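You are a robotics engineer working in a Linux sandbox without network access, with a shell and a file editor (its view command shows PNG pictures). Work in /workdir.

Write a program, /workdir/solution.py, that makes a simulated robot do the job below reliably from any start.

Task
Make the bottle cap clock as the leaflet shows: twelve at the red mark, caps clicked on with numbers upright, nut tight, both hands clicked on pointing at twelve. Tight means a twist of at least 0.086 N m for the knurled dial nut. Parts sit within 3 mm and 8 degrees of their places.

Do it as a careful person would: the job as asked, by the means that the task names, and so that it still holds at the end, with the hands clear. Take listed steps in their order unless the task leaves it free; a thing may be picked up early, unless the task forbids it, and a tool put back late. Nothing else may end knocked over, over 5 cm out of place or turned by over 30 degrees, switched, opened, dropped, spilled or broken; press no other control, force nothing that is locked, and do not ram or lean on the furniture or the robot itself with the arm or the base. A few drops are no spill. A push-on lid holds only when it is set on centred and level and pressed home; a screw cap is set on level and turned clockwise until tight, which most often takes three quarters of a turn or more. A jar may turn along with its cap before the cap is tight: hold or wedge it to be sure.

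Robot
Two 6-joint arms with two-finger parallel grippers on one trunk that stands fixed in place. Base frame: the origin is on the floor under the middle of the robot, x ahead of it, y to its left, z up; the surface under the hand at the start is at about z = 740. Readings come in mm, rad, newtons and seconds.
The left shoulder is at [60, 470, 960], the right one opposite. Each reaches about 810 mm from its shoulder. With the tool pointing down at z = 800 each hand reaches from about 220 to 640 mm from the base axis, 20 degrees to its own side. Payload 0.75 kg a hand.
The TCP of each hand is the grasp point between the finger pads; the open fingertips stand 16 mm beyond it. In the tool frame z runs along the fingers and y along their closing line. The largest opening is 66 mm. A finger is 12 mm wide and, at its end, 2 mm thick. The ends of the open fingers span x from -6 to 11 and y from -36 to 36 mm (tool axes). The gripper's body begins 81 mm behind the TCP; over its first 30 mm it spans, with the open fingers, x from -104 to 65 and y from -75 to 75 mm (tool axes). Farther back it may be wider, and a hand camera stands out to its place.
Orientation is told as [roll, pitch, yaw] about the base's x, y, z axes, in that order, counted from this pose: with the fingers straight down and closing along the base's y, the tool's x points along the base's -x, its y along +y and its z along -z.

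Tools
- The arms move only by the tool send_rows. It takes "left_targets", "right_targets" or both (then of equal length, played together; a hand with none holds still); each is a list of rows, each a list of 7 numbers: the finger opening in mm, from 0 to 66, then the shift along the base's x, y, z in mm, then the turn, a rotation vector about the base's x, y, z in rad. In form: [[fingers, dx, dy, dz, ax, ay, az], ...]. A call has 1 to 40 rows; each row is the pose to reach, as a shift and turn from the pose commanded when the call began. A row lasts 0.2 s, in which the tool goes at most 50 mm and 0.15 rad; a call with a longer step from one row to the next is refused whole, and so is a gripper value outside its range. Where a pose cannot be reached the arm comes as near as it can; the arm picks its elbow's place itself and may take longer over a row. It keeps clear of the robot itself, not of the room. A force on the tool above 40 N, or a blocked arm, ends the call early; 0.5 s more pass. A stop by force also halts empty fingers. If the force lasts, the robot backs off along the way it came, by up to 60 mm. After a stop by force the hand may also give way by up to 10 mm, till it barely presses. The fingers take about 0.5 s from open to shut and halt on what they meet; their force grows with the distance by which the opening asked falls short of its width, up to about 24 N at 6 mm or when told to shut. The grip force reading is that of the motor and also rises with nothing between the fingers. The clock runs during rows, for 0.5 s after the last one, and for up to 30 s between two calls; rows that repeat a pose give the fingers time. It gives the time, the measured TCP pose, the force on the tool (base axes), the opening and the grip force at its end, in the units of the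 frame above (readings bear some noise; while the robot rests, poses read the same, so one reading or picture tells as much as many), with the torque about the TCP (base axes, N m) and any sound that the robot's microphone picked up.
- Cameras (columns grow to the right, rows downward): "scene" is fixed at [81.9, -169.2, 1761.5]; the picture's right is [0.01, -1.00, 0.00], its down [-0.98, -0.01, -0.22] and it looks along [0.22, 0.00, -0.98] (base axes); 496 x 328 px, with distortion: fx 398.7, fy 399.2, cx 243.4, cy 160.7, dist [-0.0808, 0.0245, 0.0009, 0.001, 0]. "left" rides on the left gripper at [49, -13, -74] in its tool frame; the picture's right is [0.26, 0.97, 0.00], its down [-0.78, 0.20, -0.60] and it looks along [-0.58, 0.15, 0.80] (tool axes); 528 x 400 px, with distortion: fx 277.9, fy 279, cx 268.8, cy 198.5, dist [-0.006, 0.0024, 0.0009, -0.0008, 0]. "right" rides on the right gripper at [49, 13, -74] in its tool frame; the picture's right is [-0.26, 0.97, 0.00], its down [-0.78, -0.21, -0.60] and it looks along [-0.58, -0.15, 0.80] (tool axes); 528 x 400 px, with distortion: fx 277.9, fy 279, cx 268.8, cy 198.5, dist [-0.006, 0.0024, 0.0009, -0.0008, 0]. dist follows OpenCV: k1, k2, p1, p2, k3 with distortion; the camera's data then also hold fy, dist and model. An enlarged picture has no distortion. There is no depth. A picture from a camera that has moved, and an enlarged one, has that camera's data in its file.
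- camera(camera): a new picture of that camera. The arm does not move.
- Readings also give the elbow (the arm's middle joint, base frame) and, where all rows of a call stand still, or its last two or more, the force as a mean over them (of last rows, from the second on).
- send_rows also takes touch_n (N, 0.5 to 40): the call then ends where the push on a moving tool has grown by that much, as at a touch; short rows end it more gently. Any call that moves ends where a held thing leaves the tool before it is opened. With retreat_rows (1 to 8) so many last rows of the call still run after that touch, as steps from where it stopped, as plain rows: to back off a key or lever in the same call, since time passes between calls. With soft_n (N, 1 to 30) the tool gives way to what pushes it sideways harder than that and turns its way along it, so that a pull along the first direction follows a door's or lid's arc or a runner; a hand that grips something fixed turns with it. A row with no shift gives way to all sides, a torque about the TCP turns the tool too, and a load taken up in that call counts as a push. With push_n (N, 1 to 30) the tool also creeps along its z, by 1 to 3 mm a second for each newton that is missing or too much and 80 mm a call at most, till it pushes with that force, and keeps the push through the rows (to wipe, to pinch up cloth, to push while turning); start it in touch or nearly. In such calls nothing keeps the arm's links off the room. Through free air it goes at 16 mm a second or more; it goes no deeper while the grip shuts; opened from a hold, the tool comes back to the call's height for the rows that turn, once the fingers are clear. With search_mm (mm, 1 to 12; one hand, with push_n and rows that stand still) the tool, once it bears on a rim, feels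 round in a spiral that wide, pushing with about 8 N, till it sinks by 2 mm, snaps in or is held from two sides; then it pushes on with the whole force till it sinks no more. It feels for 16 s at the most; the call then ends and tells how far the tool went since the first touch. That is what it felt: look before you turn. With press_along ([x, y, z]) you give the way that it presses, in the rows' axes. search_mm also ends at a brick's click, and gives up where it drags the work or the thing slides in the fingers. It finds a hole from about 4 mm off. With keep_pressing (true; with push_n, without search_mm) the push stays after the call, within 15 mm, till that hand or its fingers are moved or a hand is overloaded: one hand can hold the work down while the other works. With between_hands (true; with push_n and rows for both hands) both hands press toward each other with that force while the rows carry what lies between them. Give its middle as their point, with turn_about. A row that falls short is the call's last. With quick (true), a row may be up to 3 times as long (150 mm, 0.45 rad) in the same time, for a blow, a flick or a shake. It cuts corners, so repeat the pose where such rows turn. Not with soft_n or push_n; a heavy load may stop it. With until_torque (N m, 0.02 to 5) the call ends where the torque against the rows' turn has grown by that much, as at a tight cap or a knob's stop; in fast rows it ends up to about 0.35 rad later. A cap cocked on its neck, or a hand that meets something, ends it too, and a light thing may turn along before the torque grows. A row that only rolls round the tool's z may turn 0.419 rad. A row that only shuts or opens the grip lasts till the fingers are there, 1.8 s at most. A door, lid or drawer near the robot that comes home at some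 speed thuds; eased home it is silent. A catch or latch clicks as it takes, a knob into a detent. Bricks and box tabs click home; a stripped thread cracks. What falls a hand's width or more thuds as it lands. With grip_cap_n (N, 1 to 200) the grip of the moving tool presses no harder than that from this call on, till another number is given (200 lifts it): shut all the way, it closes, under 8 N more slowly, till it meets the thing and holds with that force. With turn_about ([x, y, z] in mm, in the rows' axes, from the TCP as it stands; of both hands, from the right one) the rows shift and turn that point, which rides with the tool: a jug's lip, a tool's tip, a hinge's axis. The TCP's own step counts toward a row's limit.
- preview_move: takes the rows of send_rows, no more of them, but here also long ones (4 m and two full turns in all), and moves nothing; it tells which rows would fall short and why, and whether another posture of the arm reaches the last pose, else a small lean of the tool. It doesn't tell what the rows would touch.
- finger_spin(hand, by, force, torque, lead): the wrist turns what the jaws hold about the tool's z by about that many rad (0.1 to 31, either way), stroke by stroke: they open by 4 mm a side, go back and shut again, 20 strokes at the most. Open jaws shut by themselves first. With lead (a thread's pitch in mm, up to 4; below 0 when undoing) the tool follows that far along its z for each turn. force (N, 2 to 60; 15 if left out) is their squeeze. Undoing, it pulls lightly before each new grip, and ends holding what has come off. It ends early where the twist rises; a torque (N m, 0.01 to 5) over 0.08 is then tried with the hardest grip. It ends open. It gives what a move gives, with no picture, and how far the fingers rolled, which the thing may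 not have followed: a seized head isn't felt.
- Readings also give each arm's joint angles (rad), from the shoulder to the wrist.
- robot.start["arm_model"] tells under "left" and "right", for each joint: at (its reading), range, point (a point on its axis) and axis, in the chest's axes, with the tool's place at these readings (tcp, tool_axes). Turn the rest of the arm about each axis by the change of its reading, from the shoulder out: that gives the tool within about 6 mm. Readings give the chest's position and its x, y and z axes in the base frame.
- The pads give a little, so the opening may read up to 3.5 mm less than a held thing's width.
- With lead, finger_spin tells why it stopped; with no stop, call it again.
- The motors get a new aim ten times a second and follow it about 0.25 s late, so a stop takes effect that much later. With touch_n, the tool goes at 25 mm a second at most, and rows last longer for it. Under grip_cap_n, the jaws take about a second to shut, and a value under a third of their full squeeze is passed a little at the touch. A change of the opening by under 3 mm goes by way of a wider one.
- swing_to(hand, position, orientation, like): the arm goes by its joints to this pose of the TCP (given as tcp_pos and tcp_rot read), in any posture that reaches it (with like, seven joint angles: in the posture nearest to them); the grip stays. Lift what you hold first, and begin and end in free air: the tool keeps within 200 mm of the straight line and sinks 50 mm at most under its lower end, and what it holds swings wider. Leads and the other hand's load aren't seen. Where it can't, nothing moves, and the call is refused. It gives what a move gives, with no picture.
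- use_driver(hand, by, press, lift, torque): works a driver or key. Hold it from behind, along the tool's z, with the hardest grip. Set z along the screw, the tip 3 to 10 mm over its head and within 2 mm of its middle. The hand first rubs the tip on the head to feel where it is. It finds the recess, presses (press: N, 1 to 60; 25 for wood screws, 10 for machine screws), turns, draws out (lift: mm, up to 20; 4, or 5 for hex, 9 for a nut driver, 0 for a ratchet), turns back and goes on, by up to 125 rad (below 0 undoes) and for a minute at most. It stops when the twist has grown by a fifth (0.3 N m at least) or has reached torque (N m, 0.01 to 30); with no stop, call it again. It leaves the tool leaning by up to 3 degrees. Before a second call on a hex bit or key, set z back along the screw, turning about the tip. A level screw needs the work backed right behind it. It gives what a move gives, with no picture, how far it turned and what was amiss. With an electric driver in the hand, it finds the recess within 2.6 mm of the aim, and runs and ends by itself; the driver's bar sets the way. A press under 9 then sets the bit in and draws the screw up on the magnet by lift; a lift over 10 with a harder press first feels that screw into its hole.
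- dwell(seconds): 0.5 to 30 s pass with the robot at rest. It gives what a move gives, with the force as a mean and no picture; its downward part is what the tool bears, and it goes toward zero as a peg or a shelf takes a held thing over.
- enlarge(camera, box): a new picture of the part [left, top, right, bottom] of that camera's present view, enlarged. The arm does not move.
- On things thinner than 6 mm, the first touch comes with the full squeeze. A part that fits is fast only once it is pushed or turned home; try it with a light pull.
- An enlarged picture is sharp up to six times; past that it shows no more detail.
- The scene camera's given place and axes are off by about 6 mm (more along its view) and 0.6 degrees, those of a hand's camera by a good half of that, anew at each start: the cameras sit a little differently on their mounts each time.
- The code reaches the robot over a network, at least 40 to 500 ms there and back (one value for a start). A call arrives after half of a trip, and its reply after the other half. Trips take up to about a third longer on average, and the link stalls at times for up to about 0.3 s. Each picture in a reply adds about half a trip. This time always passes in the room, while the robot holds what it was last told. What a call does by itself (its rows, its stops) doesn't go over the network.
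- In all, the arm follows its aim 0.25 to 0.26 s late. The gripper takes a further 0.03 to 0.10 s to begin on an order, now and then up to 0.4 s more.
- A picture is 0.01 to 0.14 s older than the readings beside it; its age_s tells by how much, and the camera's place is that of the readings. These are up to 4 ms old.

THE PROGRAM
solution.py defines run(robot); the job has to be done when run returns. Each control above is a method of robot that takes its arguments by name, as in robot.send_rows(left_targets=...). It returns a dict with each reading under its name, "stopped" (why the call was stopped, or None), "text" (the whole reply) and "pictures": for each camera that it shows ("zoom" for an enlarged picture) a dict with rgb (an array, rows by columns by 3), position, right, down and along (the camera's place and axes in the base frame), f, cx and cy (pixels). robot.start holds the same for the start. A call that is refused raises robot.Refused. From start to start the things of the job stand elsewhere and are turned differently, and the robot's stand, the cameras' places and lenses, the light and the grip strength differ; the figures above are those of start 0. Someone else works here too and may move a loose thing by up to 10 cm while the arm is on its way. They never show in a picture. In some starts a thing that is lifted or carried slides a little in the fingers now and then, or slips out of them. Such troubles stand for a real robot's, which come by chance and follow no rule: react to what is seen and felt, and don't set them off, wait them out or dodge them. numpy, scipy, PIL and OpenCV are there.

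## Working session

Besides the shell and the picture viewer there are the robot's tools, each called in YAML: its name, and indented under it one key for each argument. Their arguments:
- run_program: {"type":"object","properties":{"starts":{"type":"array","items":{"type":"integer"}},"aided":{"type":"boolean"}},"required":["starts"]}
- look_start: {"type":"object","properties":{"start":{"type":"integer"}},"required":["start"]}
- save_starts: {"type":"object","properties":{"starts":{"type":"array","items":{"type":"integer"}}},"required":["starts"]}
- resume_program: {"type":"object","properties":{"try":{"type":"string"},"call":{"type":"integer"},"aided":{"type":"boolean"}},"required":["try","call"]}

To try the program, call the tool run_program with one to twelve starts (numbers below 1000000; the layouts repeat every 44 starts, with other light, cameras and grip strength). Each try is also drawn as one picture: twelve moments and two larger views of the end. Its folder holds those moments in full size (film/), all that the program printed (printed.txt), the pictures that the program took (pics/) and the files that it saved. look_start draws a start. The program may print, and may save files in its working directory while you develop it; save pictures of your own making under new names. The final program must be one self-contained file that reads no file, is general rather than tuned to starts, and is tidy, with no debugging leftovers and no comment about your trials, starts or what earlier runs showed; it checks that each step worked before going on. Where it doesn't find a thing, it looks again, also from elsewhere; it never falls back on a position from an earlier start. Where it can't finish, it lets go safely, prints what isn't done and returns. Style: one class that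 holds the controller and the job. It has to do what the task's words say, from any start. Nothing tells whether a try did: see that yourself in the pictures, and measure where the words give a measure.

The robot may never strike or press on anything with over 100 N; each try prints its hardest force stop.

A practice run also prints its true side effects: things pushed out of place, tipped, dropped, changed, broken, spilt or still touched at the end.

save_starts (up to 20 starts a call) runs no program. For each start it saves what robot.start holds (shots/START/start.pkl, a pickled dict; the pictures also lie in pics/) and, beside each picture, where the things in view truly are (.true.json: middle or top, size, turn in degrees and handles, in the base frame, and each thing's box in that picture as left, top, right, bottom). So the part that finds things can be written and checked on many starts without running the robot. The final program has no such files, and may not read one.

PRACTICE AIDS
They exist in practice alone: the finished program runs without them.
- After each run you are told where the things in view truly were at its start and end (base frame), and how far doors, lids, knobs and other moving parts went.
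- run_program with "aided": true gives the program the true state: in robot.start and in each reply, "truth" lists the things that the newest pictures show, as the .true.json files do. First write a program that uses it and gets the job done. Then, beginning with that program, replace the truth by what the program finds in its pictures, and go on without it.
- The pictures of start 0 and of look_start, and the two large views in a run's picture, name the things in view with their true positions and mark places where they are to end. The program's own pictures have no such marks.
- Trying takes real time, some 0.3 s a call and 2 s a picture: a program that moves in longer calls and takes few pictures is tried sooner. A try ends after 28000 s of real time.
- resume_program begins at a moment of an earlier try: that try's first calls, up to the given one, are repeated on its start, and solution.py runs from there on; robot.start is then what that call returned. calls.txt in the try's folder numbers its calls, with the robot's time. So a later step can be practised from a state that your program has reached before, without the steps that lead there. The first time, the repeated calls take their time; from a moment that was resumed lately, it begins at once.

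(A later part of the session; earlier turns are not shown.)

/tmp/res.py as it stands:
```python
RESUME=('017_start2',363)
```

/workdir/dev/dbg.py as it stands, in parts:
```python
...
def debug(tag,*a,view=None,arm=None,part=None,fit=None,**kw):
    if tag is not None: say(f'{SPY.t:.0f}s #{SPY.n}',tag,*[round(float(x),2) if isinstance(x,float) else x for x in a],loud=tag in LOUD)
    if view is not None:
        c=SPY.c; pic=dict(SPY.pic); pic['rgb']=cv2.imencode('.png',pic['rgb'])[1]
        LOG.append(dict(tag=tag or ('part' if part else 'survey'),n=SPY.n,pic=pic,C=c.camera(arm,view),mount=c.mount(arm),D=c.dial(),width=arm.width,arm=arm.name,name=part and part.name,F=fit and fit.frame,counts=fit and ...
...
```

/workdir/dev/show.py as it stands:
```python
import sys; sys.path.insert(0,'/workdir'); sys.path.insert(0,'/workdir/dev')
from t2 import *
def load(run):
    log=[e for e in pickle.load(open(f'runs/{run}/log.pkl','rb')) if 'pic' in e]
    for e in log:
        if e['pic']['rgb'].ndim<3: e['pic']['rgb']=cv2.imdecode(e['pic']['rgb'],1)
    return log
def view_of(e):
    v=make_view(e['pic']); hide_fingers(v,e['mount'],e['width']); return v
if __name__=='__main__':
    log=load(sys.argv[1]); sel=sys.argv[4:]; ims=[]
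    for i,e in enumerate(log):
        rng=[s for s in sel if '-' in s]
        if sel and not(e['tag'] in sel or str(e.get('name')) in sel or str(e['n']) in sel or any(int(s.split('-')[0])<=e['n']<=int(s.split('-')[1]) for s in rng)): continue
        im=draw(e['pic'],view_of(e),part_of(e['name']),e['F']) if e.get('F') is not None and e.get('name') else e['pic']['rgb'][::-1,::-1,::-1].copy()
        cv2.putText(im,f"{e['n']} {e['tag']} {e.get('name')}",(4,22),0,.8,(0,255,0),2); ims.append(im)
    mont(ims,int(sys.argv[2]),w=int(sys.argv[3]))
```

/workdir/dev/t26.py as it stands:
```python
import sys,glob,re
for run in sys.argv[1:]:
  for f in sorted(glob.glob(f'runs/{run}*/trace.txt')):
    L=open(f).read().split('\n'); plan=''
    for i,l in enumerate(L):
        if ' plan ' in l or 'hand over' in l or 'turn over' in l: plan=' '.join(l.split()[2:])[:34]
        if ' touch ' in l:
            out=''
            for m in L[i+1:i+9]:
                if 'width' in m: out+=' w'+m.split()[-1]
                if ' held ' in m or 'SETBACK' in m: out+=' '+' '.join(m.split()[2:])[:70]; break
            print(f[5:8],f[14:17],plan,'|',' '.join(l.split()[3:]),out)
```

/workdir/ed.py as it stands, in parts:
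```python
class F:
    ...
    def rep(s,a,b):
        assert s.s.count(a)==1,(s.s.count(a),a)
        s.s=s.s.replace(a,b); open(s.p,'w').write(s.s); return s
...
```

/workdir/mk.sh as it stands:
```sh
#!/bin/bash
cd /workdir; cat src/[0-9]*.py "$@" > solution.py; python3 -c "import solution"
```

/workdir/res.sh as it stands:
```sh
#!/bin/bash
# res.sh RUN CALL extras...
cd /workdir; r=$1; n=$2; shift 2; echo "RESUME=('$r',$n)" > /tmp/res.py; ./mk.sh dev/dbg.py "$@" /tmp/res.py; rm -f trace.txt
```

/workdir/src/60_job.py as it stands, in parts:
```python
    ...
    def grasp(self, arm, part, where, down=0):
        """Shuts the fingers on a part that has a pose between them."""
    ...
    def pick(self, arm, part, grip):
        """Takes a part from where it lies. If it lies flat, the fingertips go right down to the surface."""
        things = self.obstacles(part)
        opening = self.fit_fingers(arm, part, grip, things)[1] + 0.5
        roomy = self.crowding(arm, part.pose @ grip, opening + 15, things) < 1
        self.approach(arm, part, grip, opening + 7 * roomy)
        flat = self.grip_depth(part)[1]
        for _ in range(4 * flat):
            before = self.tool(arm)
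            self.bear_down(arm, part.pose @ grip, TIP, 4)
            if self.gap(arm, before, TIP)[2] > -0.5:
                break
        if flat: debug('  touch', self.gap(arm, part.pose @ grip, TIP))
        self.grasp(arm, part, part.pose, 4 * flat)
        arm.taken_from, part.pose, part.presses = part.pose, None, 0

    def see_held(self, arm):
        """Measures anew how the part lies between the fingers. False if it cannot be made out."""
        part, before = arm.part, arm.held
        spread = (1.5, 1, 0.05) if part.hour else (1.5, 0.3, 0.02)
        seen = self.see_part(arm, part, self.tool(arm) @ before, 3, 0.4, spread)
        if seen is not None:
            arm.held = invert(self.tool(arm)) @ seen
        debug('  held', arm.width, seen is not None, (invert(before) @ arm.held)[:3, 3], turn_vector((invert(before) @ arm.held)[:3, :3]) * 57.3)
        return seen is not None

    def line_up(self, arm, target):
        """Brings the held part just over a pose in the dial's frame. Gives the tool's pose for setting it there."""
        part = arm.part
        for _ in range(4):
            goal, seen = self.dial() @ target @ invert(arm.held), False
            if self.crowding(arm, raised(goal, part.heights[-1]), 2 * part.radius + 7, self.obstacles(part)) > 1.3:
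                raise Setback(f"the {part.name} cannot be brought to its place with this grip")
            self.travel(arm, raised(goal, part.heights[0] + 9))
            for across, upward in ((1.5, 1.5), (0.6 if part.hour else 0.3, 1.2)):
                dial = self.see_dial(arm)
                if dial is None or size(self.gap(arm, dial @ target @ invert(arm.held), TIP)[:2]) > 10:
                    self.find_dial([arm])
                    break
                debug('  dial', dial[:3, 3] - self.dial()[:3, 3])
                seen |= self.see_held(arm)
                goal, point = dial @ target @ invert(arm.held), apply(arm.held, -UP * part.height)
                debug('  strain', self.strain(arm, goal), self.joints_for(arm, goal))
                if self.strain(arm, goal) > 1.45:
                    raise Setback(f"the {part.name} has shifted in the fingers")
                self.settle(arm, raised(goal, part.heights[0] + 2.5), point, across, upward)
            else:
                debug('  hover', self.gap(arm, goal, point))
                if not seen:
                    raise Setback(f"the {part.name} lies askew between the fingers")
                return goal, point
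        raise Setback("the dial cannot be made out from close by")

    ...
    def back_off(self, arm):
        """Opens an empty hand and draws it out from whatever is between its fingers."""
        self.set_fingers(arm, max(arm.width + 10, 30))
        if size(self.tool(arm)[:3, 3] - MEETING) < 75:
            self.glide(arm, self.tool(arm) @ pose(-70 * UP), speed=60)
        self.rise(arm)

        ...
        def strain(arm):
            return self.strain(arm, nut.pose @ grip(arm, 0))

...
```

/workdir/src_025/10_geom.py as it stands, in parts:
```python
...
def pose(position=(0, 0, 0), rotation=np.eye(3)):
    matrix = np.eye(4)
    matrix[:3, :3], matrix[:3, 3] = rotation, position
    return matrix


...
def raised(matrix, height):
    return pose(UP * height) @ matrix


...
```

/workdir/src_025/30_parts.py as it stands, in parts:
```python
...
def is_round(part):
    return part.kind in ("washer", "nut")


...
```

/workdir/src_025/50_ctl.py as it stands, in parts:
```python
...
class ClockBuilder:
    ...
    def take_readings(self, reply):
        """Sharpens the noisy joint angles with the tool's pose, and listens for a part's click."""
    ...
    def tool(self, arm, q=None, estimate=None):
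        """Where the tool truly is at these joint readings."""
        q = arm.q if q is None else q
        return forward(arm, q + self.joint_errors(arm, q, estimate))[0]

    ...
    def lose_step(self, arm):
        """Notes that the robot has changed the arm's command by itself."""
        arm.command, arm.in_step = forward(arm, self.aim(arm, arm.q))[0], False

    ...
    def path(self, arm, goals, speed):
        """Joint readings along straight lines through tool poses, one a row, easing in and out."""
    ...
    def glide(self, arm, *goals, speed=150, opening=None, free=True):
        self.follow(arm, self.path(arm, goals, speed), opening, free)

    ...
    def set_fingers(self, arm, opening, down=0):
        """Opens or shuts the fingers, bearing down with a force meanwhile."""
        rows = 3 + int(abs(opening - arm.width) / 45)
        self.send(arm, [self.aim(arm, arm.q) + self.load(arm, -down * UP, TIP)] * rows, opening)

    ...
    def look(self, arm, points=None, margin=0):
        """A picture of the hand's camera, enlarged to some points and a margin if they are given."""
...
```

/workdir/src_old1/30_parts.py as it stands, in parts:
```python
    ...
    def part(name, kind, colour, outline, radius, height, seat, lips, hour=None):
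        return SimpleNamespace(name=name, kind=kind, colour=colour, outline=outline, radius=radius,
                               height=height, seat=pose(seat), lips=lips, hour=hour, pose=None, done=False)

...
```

run_program:
  starts: [257,266,269,278,287,289]
  aided: true

```text
start 257: the program ran to its end; ended at 939 s after 569 calls; force stops 0; side effects: none; picture: runs/026_start257/film.png
truly, at the start (base frame, mm): clock dial middle [520.0, -16.0, 773.0], turned -90.0 degrees; brass washer middle [497.0, 289.0, 758.0], turned 90.0 degrees; number one cap middle [516.0, -188.0, 760.0], turned -70.0 degrees; number two cap middle [583.0, 157.0, 760.0], turned -125.0 degrees; number three cap middle [517.0, -253.0, 760.0], turned -82.0 degrees; number four cap middle [443.0, 156.0, 760.0], turned -35.0 degrees; number five cap middle [583.0, 222.0, 760.0], turned -105.0 degrees; number six cap middle [586.0, -187.0, 760.0], turned -60.0 degrees; number seven cap middle [443.0, 221.0, 760.0], turned -150.0 degrees; number eight cap middle [587.0, -252.0, 760.0], turned -78.0 degrees; number nine cap middle [513.0, 156.0, 760.0], turned -115.0 degrees; number ten cap middle [446.0, -188.0, 760.0], turned -50.0 degrees; number eleven cap middle [447.0, -253.0, 760.0], turned -98.0 degrees; number twelve cap middle [513.0, 221.0, 760.0], turned -135.0 degrees; knurled dial nut middle [567.0, 290.0, 758.0], turned 90.0 degrees; hour hand middle [473.0, -321.0, 760.0], turned -90.0 degrees
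truly, at the end (base frame, mm): clock dial middle [476.0, 14.0, 773.0], turned -89.0 degrees; brass washer middle [479.0, -35.0, 776.0], turned 31.0 degrees; number one cap middle [440.0, 40.0, 778.0], turned -90.0 degrees; number two cap middle [582.0, 157.0, 760.0], turned -124.0 degrees; number three cap middle [516.0, -253.0, 760.0], turned -81.0 degrees; number four cap middle [442.0, 156.0, 760.0], turned -34.0 degrees; number five cap middle [581.0, 222.0, 760.0], turned -104.0 degrees; number six cap middle [586.0, -187.0, 760.0], turned -59.0 degrees; number seven cap middle [441.0, 221.0, 760.0], turned -149.0 degrees; number eight cap middle [587.0, -252.0, 760.0], turned -78.0 degrees; number nine cap middle [500.0, 53.0, 778.0], turned -135.0 degrees; number ten cap middle [446.0, -188.0, 760.0], turned -49.0 degrees; number eleven cap middle [446.0, -253.0, 760.0], turned -97.0 degrees; number twelve cap middle [441.0, -11.0, 778.0], turned -89.0 degrees; knurled dial nut middle [566.0, 290.0, 758.0], turned 91.0 degrees; hour hand middle [473.0, -321.0, 760.0], turned -89.0 degrees
679s #404 SETBACK the fingers did not close well on the washer
692s #410 SETBACK the washer is not where it was
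737s #437 SETBACK stopped in row 8 (left hand): the held thing left the tool; the commanded pose is now the measured one
804s #481 SETBACK the washer is no longer between the fingers

start 266: the program ran to its end; ended at 817 s after 511 calls; force stops 0; side effects: none; picture: runs/026_start266/film.png
truly, at the start (base frame, mm): clock dial middle [459.0, -7.0, 773.0], turned -90.0 degrees; brass washer middle [439.0, 298.0, 758.0], turned 90.0 degrees; number one cap middle [454.0, -179.0, 760.0], turned -70.0 degrees; number two cap middle [524.0, 164.0, 760.0], turned -125.0 degrees; number three cap middle [454.0, -244.0, 760.0], turned -82.0 degrees; number four cap middle [384.0, 165.0, 760.0], turned -35.0 degrees; number five cap middle [524.0, 229.0, 760.0], turned -105.0 degrees; number six cap middle [524.0, -180.0, 760.0], turned -60.0 degrees; number seven cap middle [384.0, 230.0, 760.0], turned -150.0 degrees; number eight cap middle [524.0, -245.0, 760.0], turned -78.0 degrees; number nine cap middle [454.0, 165.0, 760.0], turned -115.0 degrees; number ten cap middle [384.0, -179.0, 760.0], turned -50.0 degrees; number eleven cap middle [384.0, -244.0, 760.0], turned -98.0 degrees; number twelve cap middle [454.0, 230.0, 760.0], turned -135.0 degrees; knurled dial nut middle [509.0, 297.0, 758.0], turned 90.0 degrees; hour hand middle [410.0, -312.0, 760.0], turned -90.0 degrees
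truly, at the end (base frame, mm): clock dial middle [459.0, -5.0, 773.0], turned -90.0 degrees; brass washer middle [435.0, -45.0, 776.0], turned 52.0 degrees; number one cap middle [438.0, 38.0, 778.0], turned -91.0 degrees; number two cap middle [524.0, 165.0, 760.0], turned -125.0 degrees; number three cap middle [453.0, -244.0, 760.0], turned -82.0 degrees; number four cap middle [384.0, 165.0, 760.0], turned -35.0 degrees; number five cap middle [524.0, 229.0, 760.0], turned -105.0 degrees; number six cap middle [523.0, -180.0, 760.0], turned -60.0 degrees; number seven cap middle [384.0, 230.0, 760.0], turned -150.0 degrees; number eight cap middle [523.0, -245.0, 760.0], turned -78.0 degrees; number nine cap middle [494.0, 195.0, 752.0], turned -115.0 degrees; number ten cap middle [383.0, -179.0, 760.0], turned -50.0 degrees; number eleven cap middle [383.0, -244.0, 760.0], turned -98.0 degrees; number twelve cap middle [413.0, -4.0, 778.0], turned -90.0 degrees; knurled dial nut middle [509.0, 298.0, 758.0], turned 90.0 degrees; hour hand middle [409.0, -312.0, 760.0], turned -90.0 degrees
612s #385 SETBACK the fingers did not close well on the washer
649s #403 SETBACK the fingers did not close well on the washer

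start 269: the program ran to its end; ended at 1141 s after 641 calls; force stops 0; side effects: none; picture: runs/026_start269/film.png
truly, at the start (base frame, mm): clock dial middle [462.0, -28.0, 773.0], turned -90.0 degrees; brass washer middle [443.0, 277.0, 758.0], turned 90.0 degrees; number one cap middle [457.0, -200.0, 760.0], turned -70.0 degrees; number two cap middle [528.0, 144.0, 760.0], turned -125.0 degrees; number three cap middle [457.0, -265.0, 760.0], turned -82.0 degrees; number four cap middle [388.0, 144.0, 760.0], turned -35.0 degrees; number five cap middle [528.0, 209.0, 760.0], turned -105.0 degrees; number six cap middle [527.0, -200.0, 760.0], turned -60.0 degrees; number seven cap middle [388.0, 209.0, 760.0], turned -150.0 degrees; number eight cap middle [527.0, -265.0, 760.0], turned -78.0 degrees; number nine cap middle [458.0, 144.0, 760.0], turned -115.0 degrees; number ten cap middle [387.0, -200.0, 760.0], turned -50.0 degrees; number eleven cap middle [387.0, -265.0, 760.0], turned -98.0 degrees; number twelve cap middle [458.0, 209.0, 760.0], turned -135.0 degrees; knurled dial nut middle [513.0, 277.0, 758.0], turned 90.0 degrees; hour hand middle [413.0, -333.0, 760.0], turned -90.0 degrees
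truly, at the end (base frame, mm): clock dial middle [462.0, -28.0, 773.0], turned -90.0 degrees; brass washer middle [467.0, 23.0, 782.0], turned 46.0 degrees; number one cap middle [424.0, -3.0, 778.0], turned -91.0 degrees; number two cap middle [528.0, 143.0, 760.0], turned -125.0 degrees; number four cap middle [388.0, 144.0, 760.0], turned -35.0 degrees; number five cap middle [528.0, 208.0, 760.0], turned -105.0 degrees; number seven cap middle [388.0, 209.0, 760.0], turned -150.0 degrees; number nine cap middle [495.0, 173.0, 752.0], turned -115.0 degrees; number ten cap middle [387.0, -200.0, 760.0], turned -50.0 degrees; number eleven cap middle [387.0, -265.0, 760.0], turned -98.0 degrees; number twelve cap middle [459.0, 208.0, 760.0], turned -135.0 degrees; knurled dial nut middle [513.0, 276.0, 758.0], turned 90.0 degrees; hour hand middle [413.0, -333.0, 760.0], turned -90.0 degrees; minute hand middle [519.0, -334.0, 760.0], turned -90.0 degrees; clock project board middle [442.0, -28.0, 751.0], turned -90.0 degrees; clock leaflet middle [762.0, -53.0, 873.0], turned -82.0 degrees
824s #501 SETBACK the fingers did not close well on the washer
834s #507 SETBACK the washer is not where it was
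859s #518 SETBACK the washer is not where it was
884s #529 SETBACK the washer is not where it was
909s #540 SETBACK the washer is not where it was
934s #551 SETBACK the washer is not where it was
961s #563 SETBACK the washer is not where it was
987s #574 SETBACK the washer is not where it was
1012s #585 SETBACK the washer is not where it was
1037s #596 SETBACK the washer is not where it was
1062s #607 SETBACK the washer is not where it was
1090s #619 SETBACK the washer is not where it was
1115s #630 SETBACK the washer is not where it was
1140s #641 SETBACK the washer is not where it was
1140s #641 END washer the washer is not where it was

start 278: the program ran to its end; ended at 684 s after 454 calls; force stops 0; side effects: none; picture: runs/026_start278/film.png
truly, at the start (base frame, mm): clock dial middle [473.0, -7.0, 773.0], turned -89.0 degrees; brass washer middle [449.0, 297.0, 758.0], turned 91.0 degrees; number one cap middle [470.0, -179.0, 760.0], turned -69.0 degrees; number two cap middle [536.0, 165.0, 760.0], turned -124.0 degrees; number three cap middle [471.0, -244.0, 760.0], turned -81.0 degrees; number four cap middle [396.0, 164.0, 760.0], turned -34.0 degrees; number five cap middle [535.0, 230.0, 760.0], turned -104.0 degrees; number six cap middle [540.0, -179.0, 760.0], turned -59.0 degrees; number seven cap middle [395.0, 229.0, 760.0], turned -149.0 degrees; number eight cap middle [541.0, -244.0, 760.0], turned -77.0 degrees; number nine cap middle [466.0, 165.0, 760.0], turned -114.0 degrees; number ten cap middle [400.0, -180.0, 760.0], turned -49.0 degrees; number eleven cap middle [401.0, -245.0, 760.0], turned -97.0 degrees; number twelve cap middle [465.0, 230.0, 760.0], turned -134.0 degrees; knurled dial nut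 middle [519.0, 298.0, 758.0], turned 91.0 degrees; hour hand middle [427.0, -313.0, 760.0], turned -89.0 degrees
truly, at the end (base frame, mm): clock dial middle [474.0, -8.0, 773.0], turned -89.0 degrees; brass washer middle [454.0, -47.0, 776.0], turned 99.0 degrees; number one cap middle [454.0, 33.0, 778.0], turned -90.0 degrees; number three cap middle [472.0, -244.0, 760.0], turned -81.0 degrees; number four cap middle [396.0, 163.0, 760.0], turned -34.0 degrees; number five cap middle [535.0, 230.0, 760.0], turned -104.0 degrees; number six cap middle [541.0, -179.0, 760.0], turned -59.0 degrees; number seven cap middle [395.0, 228.0, 760.0], turned -149.0 degrees; number nine cap middle [449.0, 185.0, 752.0], turned -156.0 degrees; number ten cap middle [401.0, -180.0, 760.0], turned -49.0 degrees; number eleven cap middle [402.0, -245.0, 760.0], turned -97.0 degrees; number twelve cap middle [430.0, -8.0, 778.0], turned -89.0 degrees; knurled dial nut middle [519.0, 298.0, 758.0], turned 91.0 degrees; hour hand middle [429.0, -313.0, 760.0], turned -89.0 degrees; clock project board middle [454.0, -8.0, 751.0], turned -89.0 degrees; clock leaflet middle [731.0, -11.0, 873.0], turned -87.0 degrees
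479s #315 SETBACK stopped in row 5 (left hand): the held thing left the tool; the commanded pose is now the measured one

start 287: the program ran to its end; ended at 722 s after 481 calls; force stops 0; side effects: none; picture: runs/026_start287/film.png
truly, at the start (base frame, mm): clock dial middle [466.0, -24.0, 773.0], turned -90.0 degrees; brass washer middle [443.0, 280.0, 758.0], turned 90.0 degrees; number one cap middle [462.0, -197.0, 760.0], turned -70.0 degrees; number two cap middle [530.0, 148.0, 760.0], turned -125.0 degrees; number three cap middle [463.0, -262.0, 760.0], turned -82.0 degrees; number four cap middle [390.0, 147.0, 760.0], turned -35.0 degrees; number five cap middle [529.0, 213.0, 760.0], turned -105.0 degrees; number six cap middle [532.0, -196.0, 760.0], turned -60.0 degrees; number seven cap middle [389.0, 212.0, 760.0], turned -150.0 degrees; number eight cap middle [533.0, -261.0, 760.0], turned -78.0 degrees; number nine cap middle [460.0, 147.0, 760.0], turned -115.0 degrees; number ten cap middle [392.0, -197.0, 760.0], turned -50.0 degrees; number eleven cap middle [393.0, -262.0, 760.0], turned -98.0 degrees; number twelve cap middle [459.0, 212.0, 760.0], turned -135.0 degrees; knurled dial nut middle [513.0, 281.0, 758.0], turned 90.0 degrees; hour hand middle [420.0, -330.0, 760.0], turned -90.0 degrees
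truly, at the end (base frame, mm): clock dial middle [407.0, -15.0, 773.0], turned -92.0 degrees; brass washer middle [382.0, -52.0, 776.0], turned 48.0 degrees; number one cap middle [410.0, 33.0, 778.0], turned -93.0 degrees; number two cap middle [531.0, 148.0, 760.0], turned -125.0 degrees; number five cap middle [531.0, 213.0, 760.0], turned -105.0 degrees; number six cap middle [533.0, -195.0, 760.0], turned -60.0 degrees; number seven cap middle [391.0, 213.0, 760.0], turned -150.0 degrees; number eight cap middle [533.0, -260.0, 760.0], turned -78.0 degrees; number nine cap middle [498.0, 179.0, 752.0], turned -115.0 degrees; number twelve cap middle [363.0, -10.0, 778.0], turned -92.0 degrees; knurled dial nut middle [515.0, 281.0, 758.0], turned 90.0 degrees; clock project board middle [447.0, -24.0, 751.0], turned -90.0 degrees; clock leaflet middle [725.0, 22.0, 873.0], turned -94.0 degrees

start 289: the program ran to its end; ended at 775 s after 514 calls; force stops 0; side effects: none; picture: runs/026_start289/film.png
truly, at the start (base frame, mm): clock dial middle [412.0, -70.0, 773.0], turned -89.0 degrees; brass washer middle [389.0, 235.0, 758.0], turned 91.0 degrees; number one cap middle [409.0, -242.0, 760.0], turned -69.0 degrees; number two cap middle [475.0, 103.0, 760.0], turned -124.0 degrees; number three cap middle [409.0, -307.0, 760.0], turned -81.0 degrees; number four cap middle [335.0, 102.0, 760.0], turned -34.0 degrees; number five cap middle [475.0, 168.0, 760.0], turned -104.0 degrees; number six cap middle [479.0, -241.0, 760.0], turned -59.0 degrees; number seven cap middle [335.0, 167.0, 760.0], turned -149.0 degrees; number eight cap middle [479.0, -306.0, 760.0], turned -77.0 degrees; number nine cap middle [405.0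, 102.0, 760.0], turned -114.0 degrees; number ten cap middle [339.0, -242.0, 760.0], turned -49.0 degrees; number eleven cap middle [339.0, -307.0, 760.0], turned -97.0 degrees; number twelve cap middle [405.0, 167.0, 760.0], turned -134.0 degrees; knurled dial nut middle [459.0, 236.0, 758.0], turned 91.0 degrees; hour hand middle [366.0, -375.0, 760.0], turned -89.0 degrees
truly, at the end (base frame, mm): clock dial middle [412.0, -70.0, 773.0], turned -90.0 degrees; brass washer middle [435.0, -31.0, 776.0], turned 98.0 degrees; number one cap middle [370.0, -69.0, 778.0], turned -90.0 degrees; number two cap middle [477.0, 101.0, 760.0], turned -124.0 degrees; number four cap middle [336.0, 101.0, 760.0], turned -34.0 degrees; number five cap middle [475.0, 167.0, 760.0], turned -104.0 degrees; number seven cap middle [335.0, 166.0, 760.0], turned -149.0 degrees; number eight cap middle [480.0, -307.0, 760.0], turned -77.0 degrees; number nine cap middle [445.0, 129.0, 752.0], turned -114.0 degrees; number ten cap middle [339.0, -243.0, 760.0], turned -49.0 degrees; number eleven cap middle [340.0, -308.0, 760.0], turned -97.0 degrees; number twelve cap middle [392.0, -30.0, 778.0], turned -90.0 degrees; knurled dial nut middle [459.0, 235.0, 758.0], turned 91.0 degrees; minute hand middle [472.0, -375.0, 760.0], turned -89.0 degrees; clock project board middle [392.0, -70.0, 751.0], turned -89.0 degrees; clock leaflet middle [665.0, -156.0, 873.0], turned -91.0 degrees
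609s #402 SETBACK the fingers did not close well on the washer
```

```bash
cd /workdir; python dev/t26.py 026 | cut -c1-150; python dev/show.py 026_start269 4 400 495-530
```

```text
026 257 plan cap 12 left 0.6 -29.44 | [0.62 0.86 0.34]  w31.2 held 31.2 True [0.09 1.02 0.5 ] [ 0.26 -0.13 -0.37]
026 257 plan cap 12 left 0.6 -29.38 | [-0.29 -0.02 0.3 ]  w31.2 held 31.2 True [0. 0.24 2.99] [-4.3 1.87 0.08]
026 257 plan cap 1 right 0.5 35.28 | [-0.22 -0.36 1.19]  w30.0 held 30.0 True [-0.31 0.05 1.82] [ 0.16 0.12 -0. ]
026 257 plan cap 1 right 0.5 35.54 | [-0.44 -0.35 1.04]  w30.2 held 30.2 True [0.08 0.66 2.96] [-4.05 -1.29 -1.08]
026 257 plan cap 1 right 0.6 30.72 | [ 0.47 -0.3 -0.38]  w31.2 held 31.2 True [ 0.81 -0.2 1.93] [ 2.94 0.83 -0.53]
026 257 plan cap 9 left 0.15 5.5 | [-0.32 0.05 -0.08]  w31.2 held 31.2 True [0.44 0.07 1.27] [2.64 1.85 0.16]
026 257 plan cap 9 left 0.15 5.96 | [ 1.28 -0.08 -0.07]  w31.2 held 31.2 True [0.39 0.18 0.92] [-1.48 -0.74 0.02]
026 257 plan washer left 0.3 -74.66 | [-0.12 0.47 -1.13]  w0.0 SETBACK the fingers did not close well on the washer
026 257 plan washer left 0.3 -59.39 | [-0.87 0.81 -1.14]  w13.7 ['stopped in row 8 (left hand): the held thing left the tool; the comm
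026 257 plan washer left 0.3 -44.57 | [ 0.64 0.18 -1.29]  w13.7 held 13.7 True [ 1.7 -1.08 -0.11] [-0.45 0.29 0.02]
026 257 plan washer left 0.3 -75.31 | [-0.35 0.18 -1.15]  w13.7 held 13.7 True [-0.63 0.75 -0.16] [ 1. 0.31 -0.01]
026 257 plan washer left 0.3 -15.0 | [-0.09 0.02 0.17]  w13.7 held 13.7 True [ 0.68 -0.12 0.37] [ 2.81 -8.08 0.01]
026 257 plan washer left 0.4 -14.9 | [ 0.06 0.24 -0.26]  w13.7 held 13.7 True [0.08 0.27 0.14] [-1.55 -1.81 0.02]
026 266 plan cap 12 right 0.6 29.66 | [ 0.67 -0.86 -0.92]  w31.4 held 31.4 True [-0.54 -1.4 0.22] [1.42 0.5 0.04]
026 266 plan cap 12 right 0.6 29.86 | [-0.11 -0.33 -0.7 ]  w31.1 held 31.1 True [-0.65 -0.48 0.58] [-0.5 1.14 0.35]
026 266 plan cap 1 right 0.5 94.48 | [ 0.19 -0.42 0.65]  w30.0 held 30.0 True [-0.47 -1.44 0.97] [-0.19 0.04 0.09]
026 266 plan cap 1 right 0.4 94.48 | [0.77 0.19 0.58]  w30.3 held 30.3 True [ 0.09 -1.81 1.41] [-0.37 1.71 0.42]
026 266 plan cap 1 right 0.4 29.36 | [ 0.07 -0.93 -0.48]  w31.1 held 31.1 True [-0.65 -0.9 -0.1 ] [ 0.31 0.58 -0.01]
026 266 plan cap 9 left 0.0 -84.93 | [0.79 0.41 0.9 ]  w31.4 held 31.4 True [ 1.67 -0.54 2.51] [-0.36 0.91 0.06]
026 266 plan cap 9 left 0.0 -84.83 | [-1.17 -0.32 0.87]  w31.4 held 31.4 True [-0.06 -1.45 2.2 ] [-0.51 1.14 0.01]
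026 266 plan washer left 0.4 -89.94 | [0.89 0.2 0.87]  w0.0 SETBACK the fingers did not close well on the washer
026 266 plan washer left 0.4 -89.94 | [0.75 0.06 0.77]  w0.0 SETBACK the fingers did not close well on the washer
026 266 plan washer left 0.4 -89.94 | [0.28 0.06 0.58]  w13.7 held 13.7 True [ 0.71 -2.63 0.9 ] [-0.75 0.01 0.04]
026 266 plan washer left 0.4 -89.77 | [ 0.64 -0.3 0.72]  w13.7 held 13.7 True [ 1.14 -2.88 0.83] [-1.12 -0.31 0.03]
026 266 plan washer right 0.3 29.48 | [-0.54 -1.1 -0.17]  w13.7 held 13.7 True [ 2.65 0.96 -0.1 ] [ 0.69 -1.34 0.05]
026 266 plan washer right 0.3 29.77 | [-0.79 -0.11 -0.04]  w13.7 held 13.7 True [-0.84 0.05 0.26] [ 0.16 -0.7 0.07]
026 269 plan cap 1 right 0.3 78.52 | [ 0.86 -0.53 0.84]  w31.3 held 31.3 True [-0.18 -1.25 2.76] [0.07 2.48 0.23]
026 269 plan cap 1 right 0.3 78.03 | [ 0.73 -0.24 1.06]  w31.3 held 31.3 True [-0.29 -0.93 3.54] [-0.05 2.48 0.23]
026 269 plan cap 1 right 0.3 43.75 | [ 0.5 0.18 -0.24]  w30.3 held 30.3 True [-1.07 -0.66 2.29] [1.24 1.77 0.26]
026 269 plan cap 9 left 0.15 -11.14 | [ 0.74 -0.36 0.54]  w30.3 held 30.3 True [0.34 0.16 1.87] [-2.65 -1.04 0.22]
026 269 plan cap 9 left 0.15 -11.27 | [-0.28 -0.09 0.32]  w30.3 held 30.3 True [ 0.07 -0.14 0.32] [-0.12 -0.02 0.04]
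026 269 plan washer left 0.4 -74.82 | [-0.52 0.46 -0.04]  w13.6 held 13.4 True [-0.14 -0.98 0.41] [ 4.66 -5.64 0.01]
026 269 plan washer left 0.4 -74.94 | [-0.17 -1.37 -0.21]  w13.6 held 13.6 True [-0.38 -0.93 0.3 ] [-0.61 -0.19 0.04]
026 269 plan washer right 0.4 29.09 | [-0.49 0.34 -0.18]  w13.9 held 13.9 True [0.92 1.63 0.42] [ 1.55 -3.38 0.05]
026 269 plan washer right 0.4 43.85 | [ 0.46 0.36 -0.41]  w0.7 SETBACK the fingers did not close well on the washer
026 278 plan cap 12 right 0.6 45.97 | [ 0.03 0.13 -0.2 ]  w30.2 held 30.2 True [-0.16 -0.37 2.66] [ 2.28 1.04 -0.01]
026 278 plan cap 12 right 0.6 45.83 | [ 0.13 -0.42 -0.18]  w30.0 held 30.0 True [-0.34 -0.7 0.64] [ 0.16 -0.27 0.12]
026 278 plan cap 1 right 0.4 80.72 | [-0.27 -0.2 -0.26]  w31.2 held 31.2 True [-0.88 -0.37 0.9 ] [-0.34 1.17 0.75]
026 278 plan cap 1 right 0.4 50.95 | [-0.69 -0.04 -0.5 ]  w31.2 held 31.2 True [-0.67 0.81 1.99] [-3.67 -1.31 0.29]
026 278 plan cap 1 right 0.5 31.02 | [-0.35 -0.1 0.21]  w31.2 held 31.2 True [-0.51 0.03 1.23] [ 0.98 0.87 -0.28]
026 278 plan washer left 0.4 -74.66 | [ 0.19 0.59 -1.11]  w13.9 held 13.9 True [ 0.32 0.2 -0.25] [-0.05 0.24 -0. ]
026 278 plan washer left 0.4 -74.98 | [ 0.34 0.14 -1.29]  w13.7 held 13.4 True [-0. 1.24 -0.24] [-0.52 0.07 0.04]
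026 278 plan washer right 0.4 30.91 | [-0.19 -0.59 -0.02]  w13.9 held 13.9 True [-1.16 -1.45 0.23] [-0.75 0.67 0.06]
026 278 plan washer right 0.4 30.94 | [-0.17 -0.09 -0.09]  w13.7 held 13.7 True [0.16 0.19 0.72] [ 0.11 -0.86 0.09]
026 287 plan cap 12 right 0.4 42.45 | [-0.92 -1.46 -0.43]  w30.4 held 30.4 True [ 0.24 -0.48 0.02] [0.12 0. 0.15]
026 287 plan cap 12 right 0.4 42.64 | [-0.21 -0.28 -0.74]  w30.2 held 30.2 True [ 0. -0.33 -0.08] [ 0.65 0.7 -0.02]
026 287 plan cap 1 right 0.15 79.53 | [ 1.11 -0.57 0.95]  w31.2 held 31.2 True [ 1.02 -0.91 1.42] [-1.02 0.5 -0. ]
026 287 plan cap 1 right 0.15 79.72 | [ 1.88 -0.58 1.08]  w31.4 held 31.4 True [ 1.24 -1.45 2.76] [-2.12 -1.82 0.1 ]
026 287 plan cap 1 right 0.3 42.38 | [-0.16 -0.17 -0.06]  w30.4 held 30.4 True [-0.03 -0.43 1.59] [0.9 2.44 0.28]
026 287 plan cap 9 left 0.0 5.01 | [-0.82 0.59 -1.46]  w31.4 held 31.4 True [-0.97 1.34 -0.24] [-1.45 -0.34 0.17]
026 287 plan cap 9 left 0.0 4.91 | [-0.55 0.27 -1.3 ]  w31.4 held 31.4 True [-0.83 1.17 0.35] [-2.22 -0.97 0.22]
026 287 plan washer left 0.15 -45.01 | [-0.41 0.28 -0.72]  w13.9 held 13.9 True [ 1.66 -0.68 0.27] [0.31 2.24 0.04]
026 287 plan washer left 0.15 -44.94 | [-0.06 -0.16 -0.79]  w14.0 held 14.0 True [ 0.95 -0.11 0.13] [ 0.32 -0.24 0.02]
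026 287 plan washer left 0.15 -44.69 | [-0.54 -0.13 -0.84]  w13.8 held 13.8 True [ 1.06 -0.74 -0.02] [1.21 1.4 0. ]
026 287 plan washer right 0.15 27.4 | [0.35 0.23 0.01]  w13.9 held 13.9 True [-1.15 -0.79 0.33] [ 0.02 -0.91 0.01]
026 289 plan cap 12 right 0.3 0.67 | [-0.3 -0.34 0.06]  w31.2 held 31.2 True [-0.73 0.02 1.6 ] [ 1.57 0.11 -0.08]
026 289 plan cap 12 right 0.3 30.68 | [ 0.1 -1.44 -0.11]  w31.2 held 31.2 True [-0.55 -1.18 0.64] [-0.08 -0. 0.13]
026 289 plan cap 1 right 0.0 5.68 | [-0.42 -0.85 -0.2 ]  w30.5 held 30.5 True [-0.39 -0.34 1.68] [ 1.96 0.14 -0.16]
026 289 plan cap 1 right 0.0 5.68 | [-0.37 -0.5 -0.56]  w30.5 held 30.5 True [-0.41 0.27 0.08] [-0.51 1.06 -0.08]
026 289 plan cap 1 right 0.0 31.11 | [-0.15 -0.13 0.15]  w31.2 held 31.2 True [-0.41 0.44 2.03] [-0.79 1.16 -0.01]
026 289 plan cap 9 left 0.0 6.01 | [-1.55 1.14 -1.13]  w31.2 held 31.2 True [-0.61 1.33 -0.04] [-2.38 -1.38 0.42]
026 289 plan cap 9 left 0.0 6.03 | [-1.2 0.82 -0.94]  w31.2 held 31.2 True [-0.47 1.02 0.94] [-2.12 -1.24 0.09]
026 289 plan washer left 0.4 -89.47 | [ 0.07 0.36 -1.47]  w0.0 SETBACK the fingers did not close well on the washer
026 289 plan washer left 0.4 -89.47 | [-0.47 -0.54 -1.53]  w13.9 held 13.9 True [-0.57 -2.74 0.34] [0.69 5.39 0.03]
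026 289 plan washer left 0.4 -90.21 | [ 0.47 -0.2 -1.45]  w13.7 held 13.7 True [0.26 0.63 0.02] [ 0.27 0.06 -0.02]
026 289 plan washer right 0.15 31.06 | [ 0.1 -0.26 0.05]  w13.9 held 13.9 True [-2.07 -1. 0.15] [ 0.19 -1.48 0.05]
026 289 plan washer right 0.15 30.75 | [ 0.08 -0.12 0.36]  w13.9 held 13.9 True [-0.71 -0.06 0.06] [ 0.49 -1.59 0.03]
```

View /workdir/v/a.png

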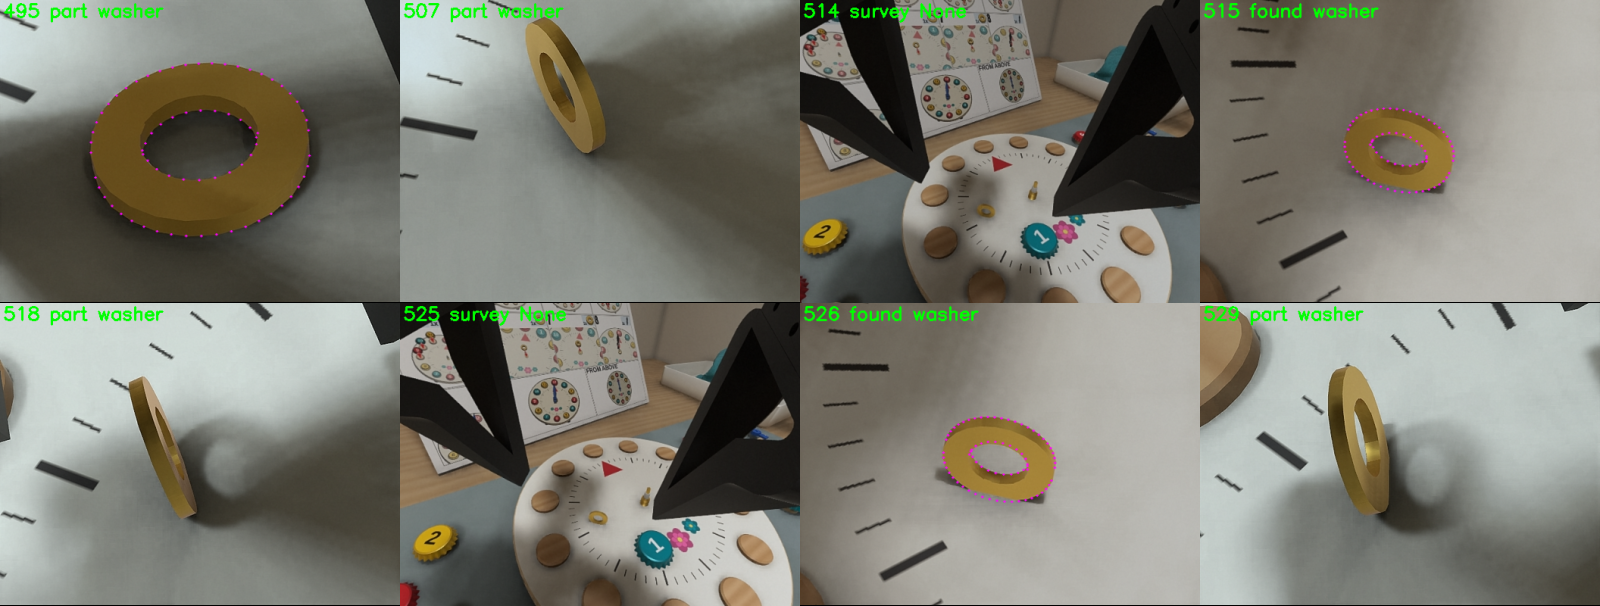

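```bash
cd /workdir && cat > /tmp/e3.py <<'EOF'
import sys; sys.path.insert(0,'/workdir')
from ed import F
f=F('60_job.py')
f.rep('''        self.grasp(arm, part, part.pose, 4 * flat)
        arm.taken_from, part.pose, part.presses = part.pose, None, 0
''','''        try:
            self.grasp(arm, part, part.pose, 4 * flat)
        except Setback:
            if flat and is_round(part) and arm.width < part.height:
                self.tip_over(arm, part)
            raise
        arm.taken_from, part.pose, part.presses = part.pose, None, 0

    def tip_over(self, arm, part):
        """Lays a disc flat again that the fingers may have set on its edge."""
        self.set_fingers(arm, part.height + 6)
        over = raised(self.tool(arm), part.radius + 1)
        self.glide(arm, over, over @ pose([0, 10, 0]), speed=25, free=False)
''')
f.rep("if self.strain(arm, goal) > 1.45:","if self.strain(arm, goal) > 1.35:")
EOF
python /tmp/e3.py; ls runs/026_start269 | head; grep -n "" runs/026_start269/calls.txt | sed -n 498,503p | cut -c1-150; sed -n 1,60p dev/chaos.py
```

```text
calls.txt
film
film.png
log.pkl
pics
printed.txt
replies.pkl
solution.py
trace.txt
498:498 819.3 s send_rows
499:499 820.9 s send_rows
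500:500 822.5 s send_rows
501:501 823.9 s send_rows
502:502 825.3 s send_rows
503:503 827.3 s send_rows

RNG=None; DROPS={}
_line_up=ClockBuilder.line_up
def _lu(c,arm,target):
    part=arm.part
    if DROPS.get(part.name,0)>0:
        DROPS[part.name]-=1
        goal=c.dial()@target@invert(arm.held); c.rise(arm); arm.parked=False
        path=c.path(arm,[c.lifted(goal)],150); k=int(RNG.uniform(0.05,0.95)*len(path))
        debug('CHAOS',part.name,k,len(path))
        if k: c.follow(arm,path[:k])
        p,arm.part=arm.part,None
        c.follow(arm,path[k:k+3],arm.width+8); arm.part=p
        c.set_fingers(arm,0)
    return _line_up(c,arm,target)
ClockBuilder.line_up=_lu
_survey=ClockBuilder.survey
def _sv(c,parts,near=None):
    _survey(c,parts,near)
    if near is not None:
        key=parts[0].name.split()[0]
        debug('  truth',[t for t in (SPY.truth or []) if key in str(t.get('name')) and key!='cap'])
ClockBuilder.survey=_sv
class Enough(BaseException): pass
_send=ClockBuilder.send
def _sd(c,*a,**k):
    if SPY.t>CAP_T: raise Enough()
    return _send(c,*a,**k)
ClockBuilder.send=_sd
_aside=ClockBuilder.lay_aside
def _as(c,arm):
    if FORCE: arm.part.fell=True
    _aside(c,arm)
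ClockBuilder.lay_aside=_as
FORCE=False; CAP_T=1700; CAPS=False
def truth_of(c,p):
    r=c.robot.camera(camera='scene'); key=p.name.split()[0] if p.kind=='hand' else ' '+p.name
    debug('  truth',[(t['centre'],t['yaw'],t['tilt']) for t in r.get('truth',[]) if key in t['name']])
def body(c,rb):
    global RNG,FORCE
    n=int(os.getcwd().split('start')[-1].split('_')[0]); RNG=np.random.default_rng(n)
    try:
        c.persist(c.prepare)
        for p in c.parts[0 if CAPS else 12:]:
            if n%2 and p.kind in('nut','hand') and not CAPS:
                c.in_work=p; c.persist(c.make_room,p); p.pose=p.pose@FLIP; FORCE=True
                try: c.turn_over(p)
                except Setback as e: debug('SETBACK forced',e); c.recover()
                FORCE=False; p.fell=True; truth_of(c,p)
            elif not p.hour: DROPS[p.name]=1 if CAPS else 0 if n%2 else 2
            try: c.assemble(p); debug('END',p.name,'done') if not p.hour else 0
            except Setback as e:
                debug('END',p.name,'FAILED',e)
                with suppress(Setback): c.recover()
            if not p.hour: truth_of(c,p)
        c.persist(c.withdraw)
    except Enough: debug('END','time')
LOUD=('END',)
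```

```bash
cd /workdir && ls runs/025_start269/state_* | head -3; cat > dev/tip.py <<'EOF'
def body(c,rb):
    c.take_readings(rb.start); arm=c.arms[1]; c.lose_step(arm); arm.parked=False; arm.opening=0; part=c.parts[12]
    print(arm.width); c.tip_over(arm,part); c.back_off(arm); c.glide(arm,raised(c.tool(arm),30)); v=c.look(arm); debug(None,view=v,arm=arm)
EOF
s=$(ls runs/025_start269/state_* | sed 's/.*state_//;s/.pkl//' | sort -n | head -1); ./res.sh 025_start269 $s dev/tip.py
```

```text
runs/025_start269/state_1017.pkl
runs/025_start269/state_1215.pkl
runs/025_start269/state_1254.pkl
```

resume_program:
  try: "026_start269"
  call: 501
  aided: true

```text
start 269: the program ran to its end; ended at 835 s after 7 calls; force stops 0; side effects: none; picture: runs/027_start269/film.png
truly, at the start (base frame, mm): clock dial middle [462.0, -28.0, 773.0], turned -90.0 degrees; brass washer middle [443.0, 277.0, 758.0], turned 90.0 degrees; number one cap middle [457.0, -200.0, 760.0], turned -70.0 degrees; number two cap middle [528.0, 144.0, 760.0], turned -125.0 degrees; number three cap middle [457.0, -265.0, 760.0], turned -82.0 degrees; number four cap middle [388.0, 144.0, 760.0], turned -35.0 degrees; number five cap middle [528.0, 209.0, 760.0], turned -105.0 degrees; number six cap middle [527.0, -200.0, 760.0], turned -60.0 degrees; number seven cap middle [388.0, 209.0, 760.0], turned -150.0 degrees; number eight cap middle [527.0, -265.0, 760.0], turned -78.0 degrees; number nine cap middle [458.0, 144.0, 760.0], turned -115.0 degrees; number ten cap middle [387.0, -200.0, 760.0], turned -50.0 degrees; number eleven cap middle [387.0, -265.0, 760.0], turned -98.0 degrees; number twelve cap middle [458.0, 209.0, 760.0], turned -135.0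 degrees; knurled dial nut middle [513.0, 277.0, 758.0], turned 90.0 degrees; hour hand middle [413.0, -333.0, 760.0], turned -90.0 degrees
truly, at the end (base frame, mm): clock dial middle [462.0, -28.0, 773.0], turned -90.0 degrees; brass washer middle [462.0, 32.0, 776.0], turned -40.0 degrees; number one cap middle [424.0, -3.0, 778.0], turned -91.0 degrees; number two cap middle [528.0, 143.0, 760.0], turned -125.0 degrees; number three cap middle [457.0, -266.0, 760.0], turned -82.0 degrees; number four cap middle [388.0, 144.0, 760.0], turned -35.0 degrees; number five cap middle [528.0, 208.0, 760.0], turned -105.0 degrees; number six cap middle [527.0, -201.0, 760.0], turned -60.0 degrees; number seven cap middle [388.0, 209.0, 760.0], turned -150.0 degrees; number eight cap middle [527.0, -266.0, 760.0], turned -78.0 degrees; number nine cap middle [495.0, 173.0, 752.0], turned -115.0 degrees; number ten cap middle [387.0, -200.0, 760.0], turned -50.0 degrees; number twelve cap middle [459.0, 208.0, 760.0], turned -135.0 degrees; knurled dial nut middle [513.0, 276.0, 758.0], turned 90.0 degrees; hour hand middle [413.0, -333.0, 760.0], turned -90.0 degrees; minute hand middle [519.0, -334.0, 760.0], turned -90.0 degrees
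0.7
```

```bash
cd /workdir && grep -n -B8 -A8 "close well on the washer" runs/025_start266/trace.txt | cut -c1-130; echo; grep -n -B12 -A16 "askew" runs/025_start279/trace.txt | cut -c1-130; python dev/show.py 025_start266 4 400 826-845; cp v/a.png v/b.png;  python dev/show.py 025_start279 4 400 895-916
```

```text
354-1229s #825   result [0.34 0.14 0.61] [0.04 0.15 0.45] True
355-1229s #825 ===== washer
356-1229s #825 bring [436.66 -23.1 ] [436.66 -23.1 ] 0.0 0.0 False
357-1229s #825 plan washer left 0.3 30.0
358-1236s #828   seen 22 [-2.75  1.26 -1.27] 0.01
359-1239s #831   seen 0 [-0.42  0.18  0.13] 0.01
360-1242s #833   at grip [ 0.12 -0.13 -0.14]
361-1243s #834   width 11.8
362:1243s #834 SETBACK the fingers did not close well on the washer
363-1254s #839 plan washer left 0.3 -75.0
364-1264s #842 SETBACK the washer is not where it was
365-1284s #850 survey left [438.67 297.76 778.7 ] ['washer']
366-1291s #852 survey left [438.67 297.76 778.7 ] ['washer']
367-1295s #854 survey left [438.67 297.76 778.7 ] ['washer']
368-1300s #856 survey left [432.62 296.93 766.2 ] ['washer']
369-1302s #858 survey left [497.62 296.93 766.2 ] ['washer']
370-1305s #860 survey left [362.62 296.93 766.2 ] ['washer']

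410-1673s #886 bring [376.14  -5.66] [376.14  -5.66] 0.0 0.0 False
411-1673s #886 plan nut left 0.0 -15.0
412-1683s #889   seen 22 [-2.15  0.69  1.29] 0.05
413-1688s #892   seen 0 [-0.1  -0.07 -0.12] 0.02
414-1692s #894   at grip [-0.03  0.12  0.42]
415-1693s #895   width 18.3
416-1702s #898   dial [-0.19  0.09 -0.02]
417-1702s #899   held 18.3 False [0. 0. 0.] [0. 0. 0.]
418-1705s #901   dial [-0.05 -0.03  0.  ]
419-1705s #902   held 18.3 False [0. 0. 0.] [0. 0. 0.]
420-1726s #914   unsettled [ 0.3  -0.04  0.79]
421-1726s #914   hover [ 0.3  -0.04 23.29]
422:1726s #914 SETBACK the nut lies askew between the fingers
423-1734s #917   held 18.3 True [-1.84  0.56 -0.42] [-0.99  2.61  0.  ]
424-1739s #919    down [-0.39  0.25  2.08]
425-1741s #920    down [ 0.29 -0.09  1.63]
426-1743s #921    down [ 0.73 -0.33  1.44]
427-1758s #928 plan nut left 0.0 -14.82
428-1767s #931   seen 22 [1.47 0.27 0.04] 0.01
429-1772s #934   seen 0 [-0.01  0.02  0.31] 0.01
430-1782s #940   at grip [ 0.47  0.38 -0.27]
431-1784s #941   width 18.3
432-1792s #944   dial [-0.03  0.11 -0.01]
433-1792s #945   held 18.3 True [0.41 0.68 0.03] [ 0.23  0.24 -0.01]
434-1796s #947   dial [-0.1  -0.09 -0.14]
435-1796s #948   held 18.3 True [ 0.18  0.07 -0.1 ] [-0.09  0.57 -0.  ]
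436-1817s #960   unsettled [ 0.33 -0.69 -0.16]
437-1817s #960   hover [ 0.33 -0.69 22.34]
438-1819s #961    down [-0.78  0.59 18.87]
```

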